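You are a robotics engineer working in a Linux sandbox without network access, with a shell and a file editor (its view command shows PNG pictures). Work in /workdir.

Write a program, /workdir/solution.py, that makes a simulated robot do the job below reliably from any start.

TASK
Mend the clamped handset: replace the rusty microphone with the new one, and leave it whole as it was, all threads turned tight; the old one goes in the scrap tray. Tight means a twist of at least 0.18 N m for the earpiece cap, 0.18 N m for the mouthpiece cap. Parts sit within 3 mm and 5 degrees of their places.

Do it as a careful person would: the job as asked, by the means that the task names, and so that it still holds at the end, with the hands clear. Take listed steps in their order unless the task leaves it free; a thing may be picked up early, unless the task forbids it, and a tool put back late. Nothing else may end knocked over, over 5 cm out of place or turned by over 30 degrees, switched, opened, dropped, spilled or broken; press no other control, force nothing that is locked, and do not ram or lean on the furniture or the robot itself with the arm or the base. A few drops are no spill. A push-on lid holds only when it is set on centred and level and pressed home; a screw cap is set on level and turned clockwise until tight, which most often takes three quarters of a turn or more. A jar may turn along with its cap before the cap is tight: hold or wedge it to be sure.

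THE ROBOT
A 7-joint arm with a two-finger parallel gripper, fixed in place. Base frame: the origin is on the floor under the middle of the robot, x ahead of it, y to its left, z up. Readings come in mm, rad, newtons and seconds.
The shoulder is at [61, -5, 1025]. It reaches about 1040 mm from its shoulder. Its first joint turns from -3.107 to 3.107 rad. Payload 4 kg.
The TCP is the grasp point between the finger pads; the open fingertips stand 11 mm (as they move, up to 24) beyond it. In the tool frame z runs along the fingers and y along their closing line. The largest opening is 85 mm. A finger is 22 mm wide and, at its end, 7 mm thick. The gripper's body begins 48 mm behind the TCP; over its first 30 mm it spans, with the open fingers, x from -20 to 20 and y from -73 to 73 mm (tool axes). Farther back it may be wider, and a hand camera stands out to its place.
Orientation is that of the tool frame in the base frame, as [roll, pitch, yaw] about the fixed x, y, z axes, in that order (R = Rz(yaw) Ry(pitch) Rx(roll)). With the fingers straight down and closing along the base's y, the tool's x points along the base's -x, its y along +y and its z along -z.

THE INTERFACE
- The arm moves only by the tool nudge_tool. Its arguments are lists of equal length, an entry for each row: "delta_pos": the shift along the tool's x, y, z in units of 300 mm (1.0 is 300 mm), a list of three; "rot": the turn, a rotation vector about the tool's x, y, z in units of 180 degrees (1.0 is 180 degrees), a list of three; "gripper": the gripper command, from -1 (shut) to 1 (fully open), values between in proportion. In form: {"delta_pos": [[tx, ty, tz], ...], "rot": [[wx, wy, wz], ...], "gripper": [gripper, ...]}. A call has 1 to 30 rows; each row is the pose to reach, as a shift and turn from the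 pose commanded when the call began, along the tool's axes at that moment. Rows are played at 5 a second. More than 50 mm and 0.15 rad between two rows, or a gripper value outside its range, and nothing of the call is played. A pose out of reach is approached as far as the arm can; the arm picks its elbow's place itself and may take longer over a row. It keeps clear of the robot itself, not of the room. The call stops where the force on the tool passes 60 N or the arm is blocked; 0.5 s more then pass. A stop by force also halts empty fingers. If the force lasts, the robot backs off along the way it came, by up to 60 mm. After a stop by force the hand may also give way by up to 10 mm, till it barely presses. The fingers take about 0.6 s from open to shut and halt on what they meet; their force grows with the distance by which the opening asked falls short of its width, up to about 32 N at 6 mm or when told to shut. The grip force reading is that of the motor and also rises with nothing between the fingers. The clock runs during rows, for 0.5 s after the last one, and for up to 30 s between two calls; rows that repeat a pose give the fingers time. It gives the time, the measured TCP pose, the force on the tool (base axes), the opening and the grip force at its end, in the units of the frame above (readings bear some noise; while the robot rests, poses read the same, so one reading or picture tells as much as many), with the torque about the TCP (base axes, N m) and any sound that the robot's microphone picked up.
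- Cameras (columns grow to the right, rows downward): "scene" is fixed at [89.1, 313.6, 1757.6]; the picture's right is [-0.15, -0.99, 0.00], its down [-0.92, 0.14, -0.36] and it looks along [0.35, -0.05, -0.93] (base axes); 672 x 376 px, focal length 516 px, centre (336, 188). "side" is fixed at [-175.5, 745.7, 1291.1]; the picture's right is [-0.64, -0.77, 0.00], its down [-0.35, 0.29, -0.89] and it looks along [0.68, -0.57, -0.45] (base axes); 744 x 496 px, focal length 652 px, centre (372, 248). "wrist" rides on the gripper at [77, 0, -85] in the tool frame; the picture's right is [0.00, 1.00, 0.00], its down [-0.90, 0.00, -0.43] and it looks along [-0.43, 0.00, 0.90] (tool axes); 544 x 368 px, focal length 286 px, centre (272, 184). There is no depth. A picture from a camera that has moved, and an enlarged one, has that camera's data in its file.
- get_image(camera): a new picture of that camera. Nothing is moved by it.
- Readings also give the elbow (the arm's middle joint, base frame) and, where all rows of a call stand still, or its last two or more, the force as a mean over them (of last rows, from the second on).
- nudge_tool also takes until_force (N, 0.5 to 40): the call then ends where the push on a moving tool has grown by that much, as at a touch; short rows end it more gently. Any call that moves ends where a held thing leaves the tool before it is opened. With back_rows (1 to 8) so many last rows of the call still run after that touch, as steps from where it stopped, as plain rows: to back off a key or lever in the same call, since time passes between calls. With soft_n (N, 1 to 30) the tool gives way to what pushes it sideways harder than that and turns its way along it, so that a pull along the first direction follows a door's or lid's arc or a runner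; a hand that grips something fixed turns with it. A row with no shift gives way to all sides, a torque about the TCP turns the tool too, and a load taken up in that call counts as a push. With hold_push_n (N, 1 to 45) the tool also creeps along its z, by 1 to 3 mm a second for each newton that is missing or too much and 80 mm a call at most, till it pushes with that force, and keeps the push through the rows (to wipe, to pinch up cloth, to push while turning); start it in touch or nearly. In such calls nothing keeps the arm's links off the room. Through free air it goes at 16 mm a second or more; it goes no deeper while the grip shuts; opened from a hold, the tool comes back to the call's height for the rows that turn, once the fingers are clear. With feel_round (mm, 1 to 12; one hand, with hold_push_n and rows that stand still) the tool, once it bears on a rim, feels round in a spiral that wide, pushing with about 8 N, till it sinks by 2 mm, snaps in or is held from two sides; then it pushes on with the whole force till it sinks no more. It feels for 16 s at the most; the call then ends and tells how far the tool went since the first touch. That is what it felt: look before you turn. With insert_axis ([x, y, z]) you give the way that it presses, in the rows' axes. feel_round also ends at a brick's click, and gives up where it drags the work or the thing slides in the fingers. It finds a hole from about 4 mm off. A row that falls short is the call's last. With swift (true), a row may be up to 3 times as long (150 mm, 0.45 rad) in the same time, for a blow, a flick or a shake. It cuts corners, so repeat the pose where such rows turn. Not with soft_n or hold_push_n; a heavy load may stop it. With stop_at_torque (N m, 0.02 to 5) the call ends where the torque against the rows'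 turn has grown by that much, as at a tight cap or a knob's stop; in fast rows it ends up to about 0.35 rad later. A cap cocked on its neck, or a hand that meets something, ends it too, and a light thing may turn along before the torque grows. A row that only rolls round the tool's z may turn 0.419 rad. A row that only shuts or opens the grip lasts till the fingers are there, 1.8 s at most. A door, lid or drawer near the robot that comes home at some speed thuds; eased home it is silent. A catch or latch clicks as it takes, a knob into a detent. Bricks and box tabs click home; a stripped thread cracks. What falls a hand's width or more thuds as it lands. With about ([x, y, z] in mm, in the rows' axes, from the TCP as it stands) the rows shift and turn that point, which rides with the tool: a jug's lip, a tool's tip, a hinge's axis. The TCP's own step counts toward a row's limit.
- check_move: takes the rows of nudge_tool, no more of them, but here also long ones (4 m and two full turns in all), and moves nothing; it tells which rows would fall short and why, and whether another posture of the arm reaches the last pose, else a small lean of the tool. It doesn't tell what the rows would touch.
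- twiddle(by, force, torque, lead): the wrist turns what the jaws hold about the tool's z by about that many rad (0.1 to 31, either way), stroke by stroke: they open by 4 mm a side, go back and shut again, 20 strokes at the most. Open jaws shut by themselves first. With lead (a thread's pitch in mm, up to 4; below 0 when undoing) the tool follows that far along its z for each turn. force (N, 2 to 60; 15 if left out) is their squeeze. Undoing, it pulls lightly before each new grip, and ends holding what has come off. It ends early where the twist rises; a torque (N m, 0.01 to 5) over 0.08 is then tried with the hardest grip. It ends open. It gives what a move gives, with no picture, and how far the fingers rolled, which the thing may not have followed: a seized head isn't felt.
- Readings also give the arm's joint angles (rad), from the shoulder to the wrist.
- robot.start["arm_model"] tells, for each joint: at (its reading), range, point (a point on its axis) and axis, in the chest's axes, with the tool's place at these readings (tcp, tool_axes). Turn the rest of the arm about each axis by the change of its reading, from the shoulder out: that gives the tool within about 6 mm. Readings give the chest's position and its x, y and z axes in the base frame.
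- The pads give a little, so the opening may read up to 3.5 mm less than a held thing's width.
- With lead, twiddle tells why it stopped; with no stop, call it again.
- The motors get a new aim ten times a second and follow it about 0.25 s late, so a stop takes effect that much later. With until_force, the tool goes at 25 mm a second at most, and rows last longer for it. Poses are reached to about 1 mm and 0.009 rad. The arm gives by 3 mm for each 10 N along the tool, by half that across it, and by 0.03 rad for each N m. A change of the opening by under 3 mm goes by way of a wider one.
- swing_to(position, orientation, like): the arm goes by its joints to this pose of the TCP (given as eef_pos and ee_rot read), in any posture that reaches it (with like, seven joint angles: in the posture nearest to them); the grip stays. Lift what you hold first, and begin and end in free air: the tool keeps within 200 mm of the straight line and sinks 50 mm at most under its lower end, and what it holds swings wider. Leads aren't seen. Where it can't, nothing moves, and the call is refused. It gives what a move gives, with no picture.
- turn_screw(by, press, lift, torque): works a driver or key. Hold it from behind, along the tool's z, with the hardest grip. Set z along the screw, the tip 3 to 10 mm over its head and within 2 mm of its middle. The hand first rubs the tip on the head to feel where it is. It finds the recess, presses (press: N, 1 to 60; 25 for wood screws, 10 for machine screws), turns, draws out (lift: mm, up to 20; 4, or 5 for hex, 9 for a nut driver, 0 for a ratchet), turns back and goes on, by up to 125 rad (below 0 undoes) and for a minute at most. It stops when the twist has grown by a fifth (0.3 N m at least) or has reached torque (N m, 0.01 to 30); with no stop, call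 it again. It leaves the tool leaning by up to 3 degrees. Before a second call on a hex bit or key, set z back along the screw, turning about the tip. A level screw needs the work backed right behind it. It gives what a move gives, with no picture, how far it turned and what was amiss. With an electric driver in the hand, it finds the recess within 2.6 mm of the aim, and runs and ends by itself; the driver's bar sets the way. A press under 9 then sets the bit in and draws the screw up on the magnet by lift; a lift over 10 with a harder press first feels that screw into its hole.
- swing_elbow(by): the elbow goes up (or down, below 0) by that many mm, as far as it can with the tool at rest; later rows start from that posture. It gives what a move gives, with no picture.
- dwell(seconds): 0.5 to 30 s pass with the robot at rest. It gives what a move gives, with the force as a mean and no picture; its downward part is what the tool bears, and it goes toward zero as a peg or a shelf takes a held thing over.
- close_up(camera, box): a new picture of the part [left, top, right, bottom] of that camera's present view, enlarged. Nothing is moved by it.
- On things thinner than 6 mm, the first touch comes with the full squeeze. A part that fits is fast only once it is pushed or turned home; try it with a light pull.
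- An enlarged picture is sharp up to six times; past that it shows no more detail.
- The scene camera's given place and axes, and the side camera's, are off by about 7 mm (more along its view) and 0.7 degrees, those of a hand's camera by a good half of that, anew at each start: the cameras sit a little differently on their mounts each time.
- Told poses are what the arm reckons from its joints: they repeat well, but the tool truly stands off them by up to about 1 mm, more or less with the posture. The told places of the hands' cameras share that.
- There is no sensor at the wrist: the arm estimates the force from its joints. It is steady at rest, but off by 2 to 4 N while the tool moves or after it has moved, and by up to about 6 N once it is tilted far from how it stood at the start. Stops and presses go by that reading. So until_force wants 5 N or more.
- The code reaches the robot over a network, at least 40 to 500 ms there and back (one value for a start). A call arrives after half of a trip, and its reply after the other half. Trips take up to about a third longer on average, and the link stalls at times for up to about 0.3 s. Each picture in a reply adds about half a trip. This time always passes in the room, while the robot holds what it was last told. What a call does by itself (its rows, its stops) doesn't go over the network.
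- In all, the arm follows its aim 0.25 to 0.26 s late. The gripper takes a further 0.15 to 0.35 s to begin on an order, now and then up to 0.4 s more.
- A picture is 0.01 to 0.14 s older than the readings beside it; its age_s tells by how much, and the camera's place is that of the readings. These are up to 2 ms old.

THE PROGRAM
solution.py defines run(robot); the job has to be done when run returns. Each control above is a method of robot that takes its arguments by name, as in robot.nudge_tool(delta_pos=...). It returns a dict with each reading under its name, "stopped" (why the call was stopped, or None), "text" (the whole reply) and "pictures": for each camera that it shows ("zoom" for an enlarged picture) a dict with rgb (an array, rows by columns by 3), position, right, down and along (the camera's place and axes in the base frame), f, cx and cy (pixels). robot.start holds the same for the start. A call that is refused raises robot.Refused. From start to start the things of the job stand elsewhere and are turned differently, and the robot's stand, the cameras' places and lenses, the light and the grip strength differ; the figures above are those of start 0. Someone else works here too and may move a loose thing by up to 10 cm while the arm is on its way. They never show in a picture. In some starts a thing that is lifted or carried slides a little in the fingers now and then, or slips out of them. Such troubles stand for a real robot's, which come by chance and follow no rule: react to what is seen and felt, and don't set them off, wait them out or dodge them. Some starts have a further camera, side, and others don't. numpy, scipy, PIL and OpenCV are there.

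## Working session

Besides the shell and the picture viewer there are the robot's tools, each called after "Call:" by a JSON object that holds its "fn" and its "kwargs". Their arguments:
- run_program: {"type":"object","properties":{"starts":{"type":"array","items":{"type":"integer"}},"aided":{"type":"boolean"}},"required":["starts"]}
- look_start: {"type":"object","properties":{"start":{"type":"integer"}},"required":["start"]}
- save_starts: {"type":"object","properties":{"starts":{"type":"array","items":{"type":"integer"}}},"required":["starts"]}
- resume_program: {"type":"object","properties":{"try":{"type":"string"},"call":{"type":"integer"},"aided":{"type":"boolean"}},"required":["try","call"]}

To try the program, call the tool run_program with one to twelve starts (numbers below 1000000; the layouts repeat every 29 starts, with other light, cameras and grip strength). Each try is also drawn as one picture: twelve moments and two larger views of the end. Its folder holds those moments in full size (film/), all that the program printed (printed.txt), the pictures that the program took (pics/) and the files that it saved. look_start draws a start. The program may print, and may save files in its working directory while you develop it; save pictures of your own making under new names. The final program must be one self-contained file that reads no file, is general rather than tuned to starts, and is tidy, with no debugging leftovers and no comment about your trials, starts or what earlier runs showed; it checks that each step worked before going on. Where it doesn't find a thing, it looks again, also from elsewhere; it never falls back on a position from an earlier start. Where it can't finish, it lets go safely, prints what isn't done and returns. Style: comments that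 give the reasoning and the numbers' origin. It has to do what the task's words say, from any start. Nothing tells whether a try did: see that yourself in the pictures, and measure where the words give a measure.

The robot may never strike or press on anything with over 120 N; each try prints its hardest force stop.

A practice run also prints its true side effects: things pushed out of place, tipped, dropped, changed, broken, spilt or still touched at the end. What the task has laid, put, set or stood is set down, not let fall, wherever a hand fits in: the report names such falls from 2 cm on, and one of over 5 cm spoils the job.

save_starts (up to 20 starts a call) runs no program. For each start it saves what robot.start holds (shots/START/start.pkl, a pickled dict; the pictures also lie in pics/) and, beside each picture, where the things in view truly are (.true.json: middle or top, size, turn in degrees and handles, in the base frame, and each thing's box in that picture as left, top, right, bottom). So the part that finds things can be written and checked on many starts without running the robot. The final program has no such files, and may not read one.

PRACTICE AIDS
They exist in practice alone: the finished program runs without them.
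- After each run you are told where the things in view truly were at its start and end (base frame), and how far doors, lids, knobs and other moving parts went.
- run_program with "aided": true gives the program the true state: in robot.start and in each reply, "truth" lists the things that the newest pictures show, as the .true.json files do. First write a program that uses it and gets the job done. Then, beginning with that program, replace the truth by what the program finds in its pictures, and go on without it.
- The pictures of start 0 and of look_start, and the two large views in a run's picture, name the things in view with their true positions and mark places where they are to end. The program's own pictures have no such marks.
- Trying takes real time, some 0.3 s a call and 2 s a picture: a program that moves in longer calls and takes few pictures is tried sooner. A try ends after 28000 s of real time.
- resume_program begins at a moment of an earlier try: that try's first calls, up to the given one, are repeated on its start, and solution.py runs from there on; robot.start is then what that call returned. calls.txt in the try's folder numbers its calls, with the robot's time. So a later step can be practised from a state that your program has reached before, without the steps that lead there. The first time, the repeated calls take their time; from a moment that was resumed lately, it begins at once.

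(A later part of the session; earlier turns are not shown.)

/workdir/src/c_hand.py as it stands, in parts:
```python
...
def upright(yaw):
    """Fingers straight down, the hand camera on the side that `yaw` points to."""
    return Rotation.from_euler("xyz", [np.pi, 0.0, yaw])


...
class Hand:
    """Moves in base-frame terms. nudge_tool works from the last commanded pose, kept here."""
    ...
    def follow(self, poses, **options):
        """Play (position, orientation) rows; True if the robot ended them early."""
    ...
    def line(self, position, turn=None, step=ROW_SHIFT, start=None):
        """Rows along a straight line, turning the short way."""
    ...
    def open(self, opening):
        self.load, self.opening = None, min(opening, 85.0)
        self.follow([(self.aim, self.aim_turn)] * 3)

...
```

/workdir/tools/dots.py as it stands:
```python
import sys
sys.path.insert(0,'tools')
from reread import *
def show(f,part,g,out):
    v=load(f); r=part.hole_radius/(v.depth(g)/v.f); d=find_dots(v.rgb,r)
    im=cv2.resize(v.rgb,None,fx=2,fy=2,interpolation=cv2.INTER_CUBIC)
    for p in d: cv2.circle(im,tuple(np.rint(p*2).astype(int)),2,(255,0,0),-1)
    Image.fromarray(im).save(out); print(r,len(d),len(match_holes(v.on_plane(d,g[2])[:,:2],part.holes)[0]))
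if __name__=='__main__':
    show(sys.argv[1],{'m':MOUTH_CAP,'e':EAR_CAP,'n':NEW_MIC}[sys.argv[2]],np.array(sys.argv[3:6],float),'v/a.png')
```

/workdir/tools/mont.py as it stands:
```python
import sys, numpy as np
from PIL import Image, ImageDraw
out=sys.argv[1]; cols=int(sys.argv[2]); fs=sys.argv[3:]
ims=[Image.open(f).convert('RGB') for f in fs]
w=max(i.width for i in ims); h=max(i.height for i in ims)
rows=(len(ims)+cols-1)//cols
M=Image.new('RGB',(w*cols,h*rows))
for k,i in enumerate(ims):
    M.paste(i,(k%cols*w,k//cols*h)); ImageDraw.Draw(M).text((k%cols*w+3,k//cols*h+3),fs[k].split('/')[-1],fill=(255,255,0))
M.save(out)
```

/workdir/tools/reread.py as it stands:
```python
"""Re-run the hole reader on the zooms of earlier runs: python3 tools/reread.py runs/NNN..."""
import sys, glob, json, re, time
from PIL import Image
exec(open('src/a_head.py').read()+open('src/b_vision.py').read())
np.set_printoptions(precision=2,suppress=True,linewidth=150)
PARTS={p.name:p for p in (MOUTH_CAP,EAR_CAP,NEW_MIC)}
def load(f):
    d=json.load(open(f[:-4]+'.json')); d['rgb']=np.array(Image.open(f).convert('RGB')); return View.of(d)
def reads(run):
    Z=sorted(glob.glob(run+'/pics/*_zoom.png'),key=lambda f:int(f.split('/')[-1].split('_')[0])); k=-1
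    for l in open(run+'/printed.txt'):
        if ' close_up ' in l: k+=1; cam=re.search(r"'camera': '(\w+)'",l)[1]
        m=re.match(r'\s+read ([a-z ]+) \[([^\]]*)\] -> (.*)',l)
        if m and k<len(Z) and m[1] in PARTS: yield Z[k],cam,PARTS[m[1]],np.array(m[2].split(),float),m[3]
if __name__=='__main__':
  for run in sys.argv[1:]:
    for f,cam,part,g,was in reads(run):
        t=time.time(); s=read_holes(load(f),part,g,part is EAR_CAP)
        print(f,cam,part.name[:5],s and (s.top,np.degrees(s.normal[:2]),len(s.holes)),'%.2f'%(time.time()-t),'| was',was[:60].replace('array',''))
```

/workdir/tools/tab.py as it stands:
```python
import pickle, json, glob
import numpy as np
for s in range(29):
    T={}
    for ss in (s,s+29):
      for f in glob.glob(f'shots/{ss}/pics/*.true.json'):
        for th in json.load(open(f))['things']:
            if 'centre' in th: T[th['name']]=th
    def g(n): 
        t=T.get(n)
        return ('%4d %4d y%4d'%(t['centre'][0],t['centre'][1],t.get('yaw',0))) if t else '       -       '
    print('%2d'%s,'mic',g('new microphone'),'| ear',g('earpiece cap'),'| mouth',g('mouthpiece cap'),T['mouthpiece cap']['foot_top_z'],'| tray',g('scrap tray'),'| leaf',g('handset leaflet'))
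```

```bash
cd /workdir; for s in 1 3 4 6 7 8; do echo == $s; grep -E "^(STEP|park|tray|scrap|seat|set on|resting|tighten)|None$|twidd" runs/010_start$s/printed.txt | sed -e "s/{'by.*torque': 0.35}//" | cut -c1-200; done
```

```text
== 1
STEP prepare
      read new microphone [553.02 340.36 757.59] -> None
      read new microphone [451.02 432.36 757.59] -> None
STEP remove_cap
   #44 twidd t113.0 p[512.6, 378.5, 829.0] y-2.337 w51.5 g33.0 Fz-0.4 Tz-0.04 j7 2.847 {'by': -20.0, 'lead': -3.0, 'force': 20.0} it has come off its thread and is still held {'fingers rolled': -14.31
park [427.02 290.36 739.59] 0.7661493618510349
STEP scrap_old
tray [231.02 470.36 743.59] 2.2689280275926285 0.79212546
tray [231.02 470.36 743.59] 2.2689280275926285 0.91558224
scrap 0.40991078878141707
STEP seat_new
seat 0.3496056634897968
seated [-0.13  0.72  0.18] 0.04696605529525573
STEP replace_cap
set on 0.03197579197478717
resting [-0.09 -0.05  0.23] 0.11533948983067753 -131.1520942739729
   #125 twidd t282.2 p[513.9, 378.3, 817.3] y-0.149 w64.0 g0.0 Fz1.9 Tz-0.08 j7 -0.775  the twist at the wrist rose to the torque asked for {'fingers rolled': 12.566, 'strokes': 6}
tighten the twist at the wrist rose to the torque asked for None [-0.06  0.22  0.23] -12.69886590711421
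   #135 twidd t305.8 p[512.4, 379.2, 814.9] y-0.941 w65.3 g0.1 Fz1.3 Tz-0.03 j7 -1.463  the twist at the wrist rose to the torque asked for {'fingers rolled': 0.0, 'strokes': 2}
tighten the twist at the wrist rose to the torque asked for None [-0.22  0.18 -0.06] 2.0783831075129675
STEP check_earpiece
   #147 twidd t329.8 p[406.7, 484.6, 815.0] y-0.796 w64.7 g0.1 Fz0.8 Tz-0.04 j7 -1.597  the twist at the wrist rose to the torque asked for {'fingers rolled': 0.017, 'strokes': 2}
tighten the twist at the wrist rose to the torque asked for None [-0.1   0.12  0.  ] -9.749034949120137
   #158 twidd t352.8 p[406.2, 484.7, 814.3] y-0.715 w64.5 g0.2 Fz2.6 Tz-0.08 j7 -1.52  the twist at the wrist rose to the torque asked for {'fingers rolled': 0.0, 'strokes': 2}
tighten the twist at the wrist rose to the torque asked for None [0.07 0.22 0.  ] -1.4575516160827764
== 3
STEP prepare
      read new microphone [553.4  342.62 757.97] -> None
      read new microphone [449.4  432.62 757.97] -> None
STEP remove_cap
   #43 twidd t124.7 p[513.4, 378.9, 827.5] y-2.332 w51.7 g33.5 Fz-0.7 Tz-0.09 j7 2.843 {'by': -20.0, 'lead': -3.0, 'force': 20.0} it has come off its thread and is still held {'fingers rolled': -14.31
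park [437.4  226.62 739.97] 0.4578926853768053
STEP scrap_old
tray [351.4  334.62 743.97] 0.6108652381980153 0.88485855
scrap -0.07133180087976143
STEP seat_new
seat -0.07142986393296269
seated [-0.56  0.5   0.02] 0.11207036975656154
STEP replace_cap
set on -0.1636802043208263
resting [ 0.04 -0.24 -0.19] 0.11641349071772726 -133.168787455049
   #127 twidd t315.1 p[513.9, 378.5, 817.1] y-0.218 w65.3 g0.2 Fz0.5 Tz0.08 j7 -0.846  the twist at the wrist rose to the torque asked for {'fingers rolled': 12.566, 'strokes': 6}
tighten the twist at the wrist rose to the torque asked for None [-0.06 -0.2   0.18] -14.9785433413585
   #137 twidd t339.9 p[513.1, 378.2, 815.5] y-0.932 w65.3 g0.1 Fz-0.2 Tz-0.06 j7 -1.454  the twist at the wrist rose to the torque asked for {'fingers rolled': 0.0, 'strokes': 2}
tighten the twist at the wrist rose to the torque asked for None [-0.05 -0.08 -0.01] 0.052825974755760174
STEP check_earpiece
   #149 twidd t367.7 p[406.6, 485.1, 816.1] y-0.773 w65.6 g0.0 Fz0.4 Tz0.02 j7 -1.569  the twist at the wrist rose to the torque asked for {'fingers rolled': 0.017, 'strokes': 2}
tighten the twist at the wrist rose to the torque asked for None [ 0.02 -0.07  0.  ] -8.973337241145398
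   #159 twidd t391.6 p[407.0, 485.0, 815.2] y-0.714 w64.3 g0.1 Fz0.5 Tz-0.03 j7 -1.517  the twist at the wrist rose to the torque asked for {'fingers rolled': 0.0, 'strokes': 2}
tighten the twist at the wrist rose to the torque asked for None [ 0.04 -0.16  0.  ] -1.6857665690335193
== 4
STEP prepare
      read new microphone [553.69 197.94 759.39] -> None
      read new microphone [449.69 287.94 759.39] -> None
STEP remove_cap
   #42 twidd t117.2 p[511.5, 236.4, 830.4] y-2.356 w52.1 g28.5 Fz-2.4 Tz0.0 j7 2.803 {'by': -20.0, 'lead': -3.0, 'force': 20.0} it has come off its thread and is still held {'fingers rolled': -14.486,
park [425.69 149.94 741.39] 0.6831536876745758
STEP scrap_old
tray [279.69 261.94 745.39] 2.8797932657906435 0.9266911
scrap 0.21006538046458445
STEP seat_new
seat 0.5908710276374904
seated [0.22 0.08 0.35] 0.12171707331237314
STEP replace_cap
set on 0.06278203310967001
resting [ 0.29 -0.01  0.16] 0.17627321047918942 -125.53206205611448
   #127 twidd t306.4 p[511.9, 236.5, 819.4] y-0.388 w65.9 g0.1 Fz0.5 Tz0.08 j7 -0.773  the twist at the wrist rose to the torque asked for {'fingers rolled': 12.479, 'strokes': 6}
tighten the twist at the wrist rose to the torque asked for None [0.42 0.33 0.  ] -10.391400761224826
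   #137 twidd t330.3 p[511.4, 236.6, 817.1] y-1.14 w65.1 g0.1 Fz-0.2 Tz0.1 j7 -1.389  the twist at the wrist rose to the torque asked for {'fingers rolled': 0.0, 'strokes': 2}
tighten the twist at the wrist rose to the torque asked for None [0.23 0.   0.22] -3.44180196734923
STEP check_earpiece
   #152 twidd t358.2 p[406.1, 341.8, 818.3] y-1.04 w65.6 g0.0 Fz0.7 Tz0.1 j7 -1.587  the twist at the wrist rose to the torque asked for {'fingers rolled': 0.035, 'strokes': 2}
tighten the twist at the wrist rose to the torque asked for None [0.   0.13 0.  ] -3.516551408495086
   #162 twidd t380.3 p[405.8, 341.9, 817.2] y-0.969 w65.9 g0.0 Fz-1.4 Tz0.06 j7 -1.531  the twist at the wrist rose to the torque asked for {'fingers rolled': 0.017, 'strokes': 2}
tighten the twist at the wrist rose to the torque asked for None [0.17 0.11 0.  ] 0.3892294553686454
== 6
STEP prepare
      read mouthpiece cap [412.82 440.58 817.2 ] -> None
      read new microphone [588.01 306.92 758.05] -> None
      read new microphone [486.01 394.92 758.05] -> None
STEP remove_cap
   #44 twidd t108.2 p[548.0, 342.5, 830.1] y-2.403 w51.3 g42.1 Fz0.1 Tz-0.11 j7 2.878 {'by': -20.0, 'lead': -3.0, 'force': 20.0} it has come off its thread and is still held {'fingers rolled': -14.312
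park [596.01 216.92 740.05] 0.8039819483808515
STEP scrap_old
tray [342.01 378.92 744.05] 2.2689280275926285 0.88521856
scrap 0.15134656581869876
STEP seat_new
seat 0.2148203914507576
seated [ 0.46 -0.15  0.34] 0.17961613545769775
STEP replace_cap
set on -0.07985418736006977
resting [-0.04 -0.27  0.01] 0.1644658621219682 -144.7244185850908
   #129 twidd t275.1 p[548.3, 342.8, 817.4] y-0.248 w65.5 g0.0 Fz0.0 Tz-0.16 j7 -0.792  the twist at the wrist rose to the torque asked for {'fingers rolled': 12.566, 'strokes': 6}
tighten the twist at the wrist rose to the torque asked for None [ 0.14 -0.09  0.16] -8.732337531476128
   #139 twidd t297.7 p[548.0, 343.0, 816.3] y-1.056 w66.1 g0.0 Fz-0.2 Tz-0.05 j7 -1.489  the twist at the wrist rose to the torque asked for {'fingers rolled': 0.017, 'strokes': 2}
tighten the twist at the wrist rose to the torque asked for None [ 0.24 -0.16  0.24] -5.205281776431384
STEP check_earpiece
   #151 twidd t320.5 p[442.2, 449.2, 816.4] y-0.875 w65.2 g0.0 Fz-0.4 Tz-0.1 j7 -1.58  the twist at the wrist rose to the torque asked for {'fingers rolled': 0.035, 'strokes': 2}
tighten the twist at the wrist rose to the torque asked for None [-0.01  0.03  0.  ] -7.182382864204202
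   #162 twidd t342.2 p[442.0, 449.1, 814.9] y-0.761 w65.2 g0.0 Fz0.1 Tz-0.23 j7 -1.482  the twist at the wrist rose to the torque asked for {'fingers rolled': 0.0, 'strokes': 2}
tighten the twist at the wrist rose to the torque asked for None [ 0.1  -0.05  0.  ] -4.601556195667204
== 7
STEP prepare
      read mouthpiece cap [359.2  444.81 817.2 ] -> None
      read mouthpiece cap [437.2  594.81 817.2 ] -> None
      read mouthpiece cap [377.2  402.81 817.2 ] -> None
      read new microphone [517.09 304.99 757.71] -> None
      read new microphone [413.09 396.99 757.71] -> None
      read new microphone [437.09 416.99 757.71] -> None
      read new microphone [467.09 520.99 757.71] -> None
      read new microphone [329.09 496.99 757.71] -> None
      read new microphone [291.09 654.99 757.71] -> None
      read new microphone [561.09 -85.01 757.71] -> None
      read new microphone [435.09 494.99 757.71] -> None
      read new microphone [361.09 782.99 757.71] -> None
      read new microphone [303.09 792.99 757.71] -> None
STEP remove_cap
   #58 twidd t124.4 p[478.1, 342.3, 828.4] y-2.178 w51.5 g31.0 Fz-1.1 Tz-0.09 j7 2.883 {'by': -20.0, 'lead': -3.0, 'force': 20.0} it has come off its thread and is still held {'fingers rolled': -14.48
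      read mouthpiece cap [425.1 221.3 768.1] -> None
park [425.09 220.99 739.71] 1.190385778562245
STEP scrap_old
tray [287.09 308.99 743.71] 0.0 0.9692148
scrap 0.19041198793615877
STEP seat_new
seat 0.1273670555277704
seated [-0.08  0.46  0.35] 0.10453618187120589
STEP replace_cap
set on 0.05311466310399737
resting [ 0.03 -0.07  0.11] 0.10419958836818112 -134.1676579077543
   #145 twidd t307.0 p[477.3, 342.8, 815.8] y-0.209 w65.1 g0.0 Fz-0.3 Tz-0.02 j7 -0.813  the twist at the wrist rose to the torque asked for {'fingers rolled': 12.741, 'strokes': 6}
      read mouthpiece cap [477.09 342.99 816.91] -> None
tighten the twist at the wrist rose to the torque asked for None None None
   #155 twidd t329.9 p[477.4, 342.9, 816.0] y-0.953 w65.1 g0.0 Fz-0.5 Tz-0.18 j7 -1.424  the twist at the wrist rose to the torque asked for {'fingers rolled': 0.0, 'strokes': 2}
tighten the twist at the wrist rose to the torque asked for None [ 0.09  0.03 -0.1 ] 0.8592945220977755
STEP check_earpiece
   #167 twidd t354.6 p[371.0, 449.6, 815.8] y-0.763 w65.7 g0.0 Fz-0.2 Tz-0.01 j7 -1.546  the twist at the wrist rose to the torque asked for {'fingers rolled': 0.017, 'strokes': 2}
tighten the twist at the wrist rose to the torque asked for None [-0.05 -0.01  0.  ] -9.25323526402543
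   #178 twidd t377.4 p[370.9, 449.4, 814.7] y-0.71 w64.5 g0.1 Fz-1.1 Tz-0.26 j7 -1.515  the twist at the wrist rose to the torque asked for {'fingers rolled': 0.017, 'strokes': 2}
tighten the twist at the wrist rose to the torque asked for None [-0.1  -0.15  0.  ] -1.2807839522167384
== 8
STEP prepare
      read mouthpiece cap [467.83 334.94 817.2 ] -> None
      read mouthpiece cap [585.83 444.94 817.2 ] -> None
      read mouthpiece cap [527.83 248.94 817.2 ] -> None
      read mouthpiece cap [485.83 292.94 817.2 ] -> None
      read mouthpiece cap [573.83 502.94 817.2 ] -> None
      read new microphone [625.29 198.85 758.48] -> None
      read new microphone [521.29 288.85 758.48] -> None
      read new microphone [545.29 310.85 758.48] -> None
STEP remove_cap
   #49 twidd t120.5 p[584.2, 237.3, 829.3] y-2.583 w51.8 g29.5 Fz-0.1 Tz-0.03 j7 2.791 {'by': -20.0, 'lead': -3.0, 'force': 20.0} it has come off its thread and is still held {'fingers rolled': -14.31
park [617.29 100.85 740.48] 0.6533002402150032
STEP scrap_old
tray [313.29 346.85 744.48] 2.007128639793479 0.87462485
scrap 0.322879554463384
STEP seat_new
seat 0.21356480716099213
seated [-0.45  0.18  0.11] 0.19278241453126735
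STEP replace_cap
set on -0.14099152542348747
resting [-0.08 -0.03  0.06] 0.24164644137709185 -145.24671536013798
   #141 twidd t309.7 p[583.9, 237.1, 816.9] y-0.461 w65.3 g0.1 Fz0.8 Tz0.1 j7 -0.799  the twist at the wrist rose to the torque asked for {'fingers rolled': 12.741, 'strokes': 6}
tighten the twist at the wrist rose to the torque asked for None [-0.    0.15 -0.12] -16.303334670236335
   #152 twidd t334.2 p[583.7, 236.7, 816.5] y-1.194 w65.3 g0.0 Fz-0.7 Tz0.03 j7 -1.414  the twist at the wrist rose to the torque asked for {'fingers rolled': 0.0, 'strokes': 2}
tighten the twist at the wrist rose to the torque asked for None [-0.05  0.   -0.03] 0.08539300796206989
STEP check_earpiece
   #164 twidd t360.1 p[477.2, 343.9, 816.3] y-1.072 w65.3 g0.1 Fz1.8 Tz-0.01 j7 -1.562  the twist at the wrist rose to the torque asked for {'fingers rolled': 0.035, 'strokes': 2}
tighten the twist at the wrist rose to the torque asked for None [-0.34 -0.16  0.  ] -5.091186045903084
   #174 twidd t382.4 p[477.3, 343.5, 816.7] y-1.049 w65.3 g0.1 Fz0.5 Tz0.08 j7 -1.539  the twist at the wrist rose to the torque asked for {'fingers rolled': 0.017, 'strokes': 2}
tighten the twist at the wrist rose to the torque asked for None [-0.34  0.09  0.  ] 1.4989716546963276
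```

```bash
cd /workdir && grep -v "^ *#\|read" runs/010_start2/printed.txt | head -30; tail -3 runs/010_start2/calls.txt; ls runs/010_start2/pics | grep png | tail -4; ls runs/010_start2/film; grep -A3 "#49" runs/010_start2/printed.txt
```

```text
STEP prepare
      TRUE new microphone [506.0, 419.0, 749.0] -170.0 0
      TRUE earpiece cap [407.0, 414.0, 802.0] -45.0 0
      TRUE mouthpiece cap [513.0, 308.0, 803.0] -45.0 0
      TRUE scrap tray [417.0, 196.0, 755.0] -69.0 0
STEP remove_cap
      TRUE mouthpiece cap [512.0, 307.0, 815.0] 64.0 0
      TRUE mouthpiece cap [513.0, 308.0, 834.0] 64.0 0
      TRUE mouthpiece cap [543.0, 227.0, 857.0] -168.0 1
      TRUE mouthpiece cap [562.0, 181.0, 857.0] 64.0 1
      TRUE rusty microphone [513.0, 308.0, 802.0] -45.0 0
      TRUE mouthpiece cap [665.0, 230.0, 754.0] 100.0 0
CRASH Traceback (most recent call last):
  File "solution.py", line 939, in run
    _run(log)
    ~~~~^^^^^
  File "solution.py", line 898, in run
    step()
    ~~~~^^
  File "solution.py", line 829, in remove_cap
    self.go(spot, yaw)
    ~~~~~~~^^^^^^^^^^^
  File "solution.py", line 562, in go
    self.hand.travel(flat(place) + (height or self.cruise) * UP, yaw, self.cruise)
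    ~~~~~~~~~~~~~~~~^^^^^^^^^^^^^^^^^^^^^^^^^^^^^^^^^^^^^^^^^^^^^^^^^^^^^^^^^^^^^^
  File "solution.py", line 456, in travel
    self.through_air(poses)
    ~~~~~~~~~~~~~~~~^^^^^^^
  File "solution.py", line 415, in through_air
    if self.follow(poses + poses[-1:]):
50 138.2 s dwell
51 138.4 s get_image
52 138.7 s get_image
045_zoom.png
057_wrist.png
061_wrist.png
062_scene.png
00_0s.png
01_0s.png
02_11s.png
03_17s.png
04_24s.png
05_27s.png
06_39s.png
07_45s.png
08_117s.png
09_127s.png
10_139s.png
11_139s.png
   #49 nudge t135.6 p[561.1, 182.0, 872.1] y-0.387 w0.0 g30.5 Fz1.1 Tz-0.1 j7 -0.607  stopped in row 17: the held thing left the tool; the commanded pose is now the measured on 
      TRUE mouthpiece cap [665.0, 230.0, 754.0] 100.0 0
CRASH Traceback (most recent call last):
  File "solution.py", line 939, in run
```

```bash
cd /workdir && P=runs/010_start2/pics; python3 tools/mont.py v/a.png 2 $P/057_wrist.png $P/061_wrist.png $P/062_scene.png runs/010_start2/film/11_139s.png
```

```text
(no output)
```

View /workdir/v/a.png

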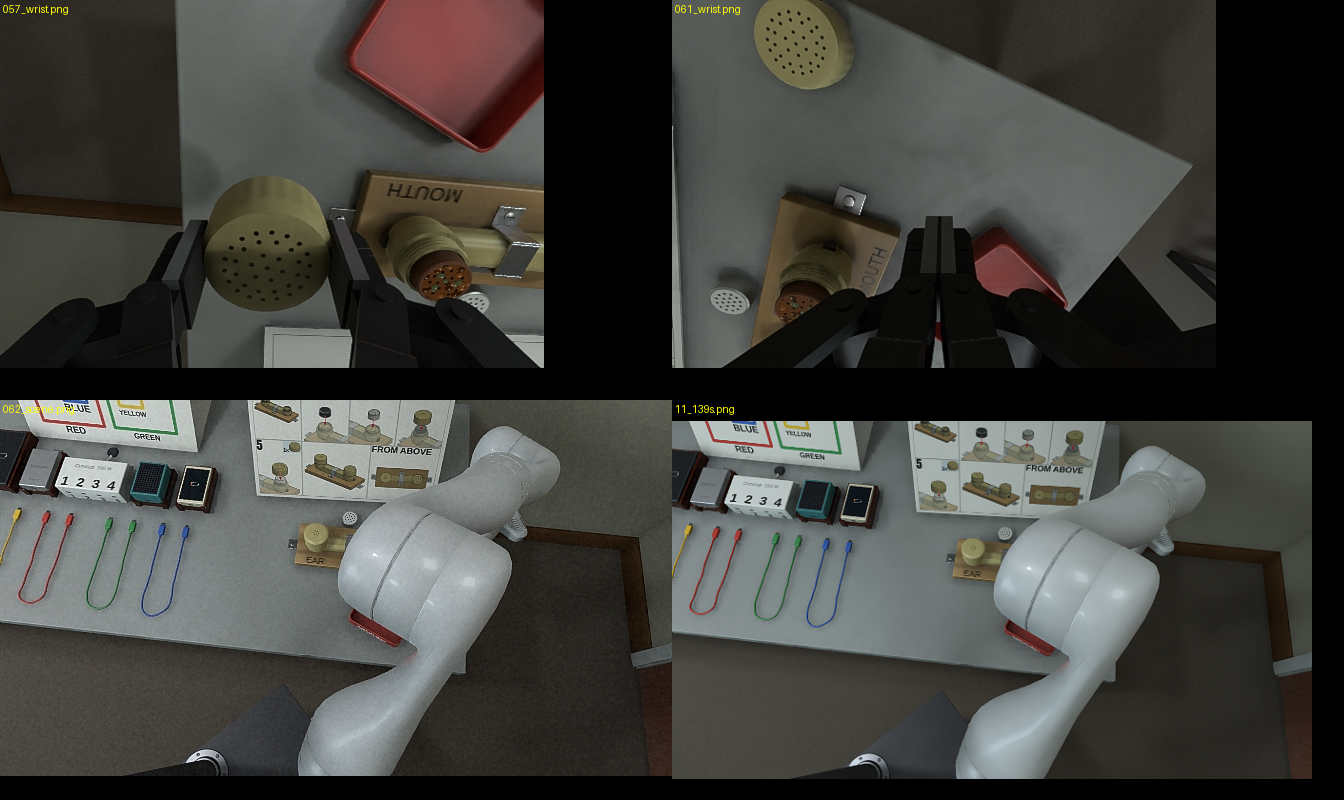

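```bash
cd /workdir && python3 - <<'E'
import pickle, json
for s in (0,5):
    d=pickle.load(open(f'shots/{s}/start.pkl','rb'))
    print(json.dumps(d['arm_model'])); print(d['eef_pos'], d['chest position'])
E
python3 tools/tab.py
```

```text
{"at": [0.2426, 0.48346, 0.72169, 1.35141, -0.31573, 1.42279, -2.67437], "range": [[-3.05433, 3.05433], [-2.19911, 2.19911], [-3.05433, 3.05433], [0.03491, 2.53073], [-3.05433, 3.05433], [-2.04204, 2.04204], [-3.05433, 3.05433]], "point": [[60.0, 0.0, -128.4], [61.3, -5.2, 0.0], [157.8, 12.1, 186.3], [255.2, 41.1, 370.6], [441.7, -46.3, 337.8], [535.2, -93.3, 322.1], [535.3, -93.2, 154.7]], "axis": [[0.0, 0.0, 1.0], [-0.2402, 0.9707, 0.0], [-0.4513, -0.1117, -0.8854], [0.3875, 0.8692, -0.3072], [-0.8828, 0.4459, 0.1479], [0.4508, 0.8926, 0.0], [0.0003, -0.0001, 1.0]], "slides": [false, false, false, false, false, false, false], "tcp": [535.2, -93.2, 12.6], "tool_axes": [[-1.0, 0.0004, 0.0003], [0.0004, 1.0, 0.0001], [-0.0003, 0.0001, -1.0]]}
[535.3, -93.2, 1037.3] [-0.1, -0.0, 1024.7]
{"at": [1.44793, 0.35116, -0.02286, 1.47393, 0.01065, 1.31423, 1.67133], "range": [[-3.05433, 3.05433], [-2.19911, 2.19911], [-3.05433, 3.05433], [0.03491, 2.53073], [-3.05433, 3.05433], [-2.04204, 2.04204], [-3.05433, 3.05433]], "point": [[60.0, 0.0, -128.4], [65.3, -0.7, 0.0], [80.5, 70.4, 197.5], [83.1, 142.9, 395.1], [96.7, 344.2, 342.8], [106.7, 446.3, 316.1], [107.0, 446.7, 148.7]], "axis": [[0.0, 0.0, 1.0], [-0.9925, 0.1225, 0.0], [-0.0422, -0.3414, -0.939], [-0.9948, 0.1012, 0.0079], [-0.096, -0.9631, 0.2514], [-0.9951, 0.0985, -0.0024], [-0.0026, -0.0021, 1.0]], "slides": [false, false, false, false, false, false, false], "tcp": [107.4, 446.9, 6.6], "tool_axes": [[-1.0, -0.0018, -0.0027], [-0.0018, 1.0, 0.0021], [0.0026, 0.0021, -1.0]]}
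[107.4, 447.3, 1031.4] [0.1, -0.1, 1024.9]
 0 mic  462   10 y  10 | ear  407  343 y -45 | mouth  513  237 y -45 [790.0, 817.0] | tray  315  212 y -62 | leaf  645  569 y -46
 1 mic  325  356 y 161 | ear  407  484 y -45 | mouth  513  378 y -45 [790.0, 817.0] | tray  231  472 y -52 | leaf        -       
 2 mic  506  419 y-170 | ear  407  414 y -45 | mouth  513  308 y -45 [790.0, 817.0] | tray  417  196 y -69 | leaf  595  539 y -42
 3 mic  549  242 y  70 | ear  407  484 y -45 | mouth  513  378 y -45 [790.0, 817.0] | tray  350  335 y-147 | leaf  555  648 y -33
 4 mic  515  336 y 129 | ear  407  343 y -45 | mouth  513  237 y -45 [790.0, 817.0] | tray  281  262 y -18 | leaf        -       
 5 mic  551  212 y  -1 | ear  513  520 y -45 | mouth  619  414 y -45 [790.0, 817.0] | tray  335  478 y -65 | leaf        -       
 6 mic  474  198 y  23 | ear  442  449 y -45 | mouth  548  343 y -45 [790.0, 817.0] | tray  343  380 y -47 | leaf        -       
 7 mic  435  106 y 169 | ear  371  449 y -45 | mouth  477  343 y -45 [790.0, 817.0] | tray  287  309 y   0 | leaf  507  599 y -32
 8 mic  501   98 y 161 | ear  477  343 y -45 | mouth  583  237 y -45 [790.0, 817.0] | tray  313  347 y -67 | leaf        -       
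 9 mic  335  156 y  22 | ear  407  343 y -45 | mouth  513  237 y -45 [790.0, 817.0] | tray  227  334 y -49 | leaf  603  488 y -53
10 mic  400  270 y-117 | ear  336  484 y -45 | mouth  442  378 y -45 [790.0, 817.0] | tray  235  374 y -22 | leaf  457  629 y -46
11 mic  660  137 y  -6 | ear  513  378 y -45 | mouth  619  272 y -45 [790.0, 817.0] | tray  433  241 y -19 | leaf  677  517 y -56
12 mic  418  211 y-127 | ear  442  378 y -45 | mouth  548  272 y -45 [790.0, 817.0] | tray  305  297 y -40 | leaf  596  544 y -58
13 mic  407  340 y  59 | ear  477  484 y -45 | mouth  583  378 y -45 [790.0, 817.0] | tray  313  513 y  -7 | leaf        -       
14 mic  627  334 y   3 | ear  442  520 y -45 | mouth  548  414 y -45 [790.0, 817.0] | tray  363  401 y 163 | leaf        -       
15 mic  396  539 y -19 | ear  477  484 y -45 | mouth  583  378 y -45 [790.0, 817.0] | tray  325  448 y -38 | leaf        -       
16 mic  345  282 y 148 | ear  407  484 y -45 | mouth  513  378 y -45 [790.0, 817.0] | tray  273  443 y -71 | leaf  675  608 y -41
17 mic  708  309 y 108 | ear  513  449 y -45 | mouth  619  343 y -45 [790.0, 817.0] | tray  439  342 y 143 | leaf        -       
18 mic  568  290 y-169 | ear  407  484 y -45 | mouth  513  378 y -45 [790.0, 817.0] | tray  348  351 y 100 | leaf        -       
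19 mic  494  170 y  21 | ear  442  378 y -45 | mouth  548  272 y -45 [790.0, 817.0] | tray  355  256 y-159 | leaf  649  607 y -48
20 mic  656  268 y-104 | ear  477  484 y -45 | mouth  583  378 y -45 [790.0, 817.0] | tray  419  311 y -51 | leaf        -       
21 mic  438  125 y-159 | ear  371  378 y -45 | mouth  477  272 y -45 [790.0, 817.0] | tray  322  247 y -46 | leaf        -       
22 mic  492  377 y  25 | ear  407  343 y -45 | mouth  513  237 y -45 [790.0, 817.0] | tray  317  195 y -50 | leaf  634  492 y -35
23 mic  341  449 y 115 | ear  477  414 y -45 | mouth  583  308 y -45 [790.0, 817.0] | tray  521  167 y 121 | leaf        -       
24 mic  627  232 y 134 | ear  407  414 y -45 | mouth  513  308 y -45 [790.0, 817.0] | tray  326  267 y -96 | leaf  587  527 y -38
25 mic  567  513 y -28 | ear  442  520 y -45 | mouth  548  414 y -45 [790.0, 817.0] | tray  410  326 y  96 | leaf  659  646 y -41
26 mic  612  102 y  27 | ear  477  343 y -45 | mouth  583  237 y -45 [790.0, 817.0] | tray  414  196 y -12 | leaf        -       
27 mic  387  280 y -78 | ear  477  414 y -45 | mouth  583  308 y -45 [790.0, 817.0] | tray  304  410 y -51 | leaf        -       
28 mic  494  249 y -35 | ear  477  414 y -45 | mouth  583  308 y -45 [790.0, 817.0] | tray  348  466 y -14 | leaf        -       
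```

```bash
cd /workdir && cat src/a_head.py src/b_vision.py src/c_hand.py > solution.py && cat >> solution.py <<'E'

def run(robot):
    h = Hand(robot); h.opening = 0.0
    print(robot.start.keys())
    y = h.yaw
    for k in range(1, 9):
        h.follow(h.line(h.aim, upright(y + 0.24 * k)))
        print(h.reply['time'], h.tcp, h.width, h.reply['stopped'], [(t['centre'], t.get('yaw'), t.get('tilt')) for t in h.reply.get('truth') or [] if 'mouth' in t['name']])
        if h.reply['stopped']:
            print(h.reply['text']); break
    for k in range(3):
        r = robot.get_image(camera='wrist')
        print([(t['centre'], t.get('yaw'), t.get('tilt')) for t in r.get('truth') or [] if 'mouth' in t['name']])
E
```

```text
(no output)
```

Call:
{"fn": "resume_program", "kwargs": {"try": "010_start2", "call": 48, "aided": true}}

```text
start 2: the program ran to its end; ended at 141 s after 11 calls; force stops 0; side effects: hs mouth cap is still touched; picture: runs/011_start2/film.png
truly, at the start (base frame, mm): new microphone middle [506.0, 419.0, 749.0], turned -170.0 degrees; earpiece cap middle [407.0, 414.0, 802.0], turned -45.0 degrees; mouthpiece cap middle [513.0, 308.0, 803.0], turned -45.0 degrees; scrap tray top [417.0, 196.0, 744.0], turned 111.0 degrees; scrap tray middle [417.0, 196.0, 755.0], turned -69.0 degrees; blue lead middle [87.0, 568.0, 742.0]; blue plug middle [189.0, 631.0, 744.0], turned -45.0 degrees; pocket router middle [272.0, 703.0, 768.0], turned -45.0 degrees; handset leaflet middle [595.0, 539.0, 873.0], turned -42.0 degrees; blue plug middle [150.0, 670.0, 744.0], turned -45.0 degrees
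truly, at the end (base frame, mm): new microphone middle [506.0, 419.0, 749.0], turned -170.0 degrees; earpiece cap middle [407.0, 414.0, 802.0], turned -45.0 degrees; mouthpiece cap middle [561.0, 181.0, 854.0], turned 174.0 degrees; rusty microphone middle [513.0, 308.0, 802.0], turned -45.0 degrees; scrap tray middle [417.0, 196.0, 755.0], turned -69.0 degrees; handset leaflet middle [595.0, 539.0, 873.0], turned -42.0 degrees
dict_keys(['stopped', 'text', 'time', 'eef_pos', 'ee_rot', 'force', 'torque', 'gripper_width', 'grasp_force', 'joint angles', 'elbow', 'chest position', 'chest axes', 'taken', 'truth', 'pictures', 'arm_model'])
132.9 [561.3 181.2 873.2] 51.5 None [([562.0, 182.0, 858.0], 78.0, 1)]
134.0 [561.  181.5 873. ] 51.5 None [([562.0, 182.0, 857.0], 92.0, 1)]
135.1 [561.3 181.6 872.4] 51.5 None [([562.0, 182.0, 857.0], 105.0, 1)]
136.1 [561.  181.5 873.1] 51.5 None [([561.0, 182.0, 858.0], 119.0, 1)]
137.2 [561.6 181.5 872.9] 51.5 None [([562.0, 182.0, 854.0], 133.0, 2)]
138.3 [561.3 181.2 872. ] 51.5 None [([561.0, 182.0, 853.0], 147.0, 3)]
139.4 [561.6 181.3 872.3] 51.5 None [([562.0, 181.0, 853.0], 160.0, 2)]
140.4 [561.5 181.2 872.6] 51.5 None [([561.0, 181.0, 854.0], 174.0, 2)]
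[([561.0, 181.0, 854.0], 174.0, 2)]
[([561.0, 181.0, 854.0], 174.0, 2)]
[([561.0, 181.0, 854.0], 174.0, 2)]
```

```bash
cd /workdir; python3 tools/reread.py runs/010_start7 runs/010_start8 runs/010_start6 | grep "None" | cut -c1-100
```

```text
runs/010_start7/pics/002_zoom.png wrist mouth None 0.07 | was None
runs/010_start7/pics/003_zoom.png wrist mouth None 0.05 | was None
runs/010_start7/pics/004_zoom.png wrist mouth None 0.05 | was None
runs/010_start7/pics/035_zoom.png wrist new m None 0.04 | was None
runs/010_start7/pics/036_zoom.png wrist new m None 0.04 | was None
runs/010_start7/pics/037_zoom.png wrist new m None 0.04 | was None
runs/010_start7/pics/038_zoom.png wrist new m None 0.04 | was None
runs/010_start7/pics/039_zoom.png wrist new m None 0.04 | was None
runs/010_start7/pics/040_zoom.png wrist new m None 0.05 | was None
runs/010_start7/pics/041_zoom.png wrist new m None 0.05 | was None
runs/010_start7/pics/042_zoom.png wrist new m None 0.05 | was None
runs/010_start7/pics/044_zoom.png scene new m None 0.06 | was None
runs/010_start7/pics/045_zoom.png scene new m None 0.06 | was None
runs/010_start7/pics/079_zoom.png wrist mouth (array([422.78, 216.89, 772.22]), array([ 0.18, -0.05]
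runs/010_start7/pics/166_zoom.png wrist mouth None 0.04 | was None
runs/010_start8/pics/002_zoom.png wrist mouth None 0.04 | was None
runs/010_start8/pics/003_zoom.png wrist mouth None 0.05 | was None
runs/010_start8/pics/004_zoom.png wrist mouth None 0.05 | was None
runs/010_start8/pics/005_zoom.png wrist mouth None 0.04 | was None
runs/010_start8/pics/006_zoom.png wrist mouth None 0.04 | was None
runs/010_start8/pics/037_zoom.png wrist new m None 0.05 | was None
runs/010_start8/pics/038_zoom.png wrist new m None 0.05 | was None
runs/010_start8/pics/039_zoom.png wrist new m None 0.05 | was None
runs/010_start6/pics/002_zoom.png wrist mouth None 0.05 | was None
runs/010_start6/pics/032_zoom.png wrist new m None 0.04 | was None
runs/010_start6/pics/033_zoom.png wrist new m None 0.04 | was None
```

```bash
cd /workdir && P=runs/010_start7/pics; python3 tools/dots.py $P/166_zoom.png m 477 343 817; cp v/a.png v/b.png; python3 tools/mont.py v/a.png 3 $P/079_zoom.png $P/166_zoom.png $P/002_zoom.png $P/034_wrist.png runs/010_start8/pics/001_wrist.png runs/010_start8/pics/004_zoom.png; grep -n "#1 \|#2 \|#3 \|#4 \|#5 \|#6 \|#7 \|#8 \|#9 " -A1 runs/010_start8/printed.txt | cut -c1-150 | head -30
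```

```text
4.594166766594298 122 0
2:   #1 get_image {'camera': 'wrist'}
3-      TRUE new microphone [501.0, 98.0, 749.0] 161.0 0
--
7:   #2 close_up {'camera': 'wrist', 'box': [401, 120, 462, 181]}
8-      read mouthpiece cap [467.83 334.94 817.2 ] -> None
9:   #3 close_up {'camera': 'wrist', 'box': [455, 195, 517, 257]}
10-      read mouthpiece cap [585.83 444.94 817.2 ] -> None
11:   #4 close_up {'camera': 'wrist', 'box': [329, 161, 390, 222]}
12-      read mouthpiece cap [527.83 248.94 817.2 ] -> None
13:   #5 close_up {'camera': 'wrist', 'box': [366, 133, 427, 194]}
14-      read mouthpiece cap [485.83 292.94 817.2 ] -> None
15:   #6 close_up {'camera': 'wrist', 'box': [482, 188, 544, 250]}
16-      read mouthpiece cap [573.83 502.94 817.2 ] -> None
17:   #7 get_image {'camera': 'scene'}
18:   #8 close_up {'camera': 'scene', 'box': [286, 79, 349, 142]}
19-      read mouthpiece cap [577.83 234.94 817.2 ] -> (array([585.08, 236.41, 813.99]), array([-0.28, -0.56]), 14.8, 37)
20:   #9 nudge t6.2 p[584.8, 236.1, 963.2] y1.955 w85.1 g0.0 Fz0.3 Tz0.04 j7 1.304   
21-   #10 close_up {'camera': 'wrist', 'box': [228, 103, 317, 192]}
```

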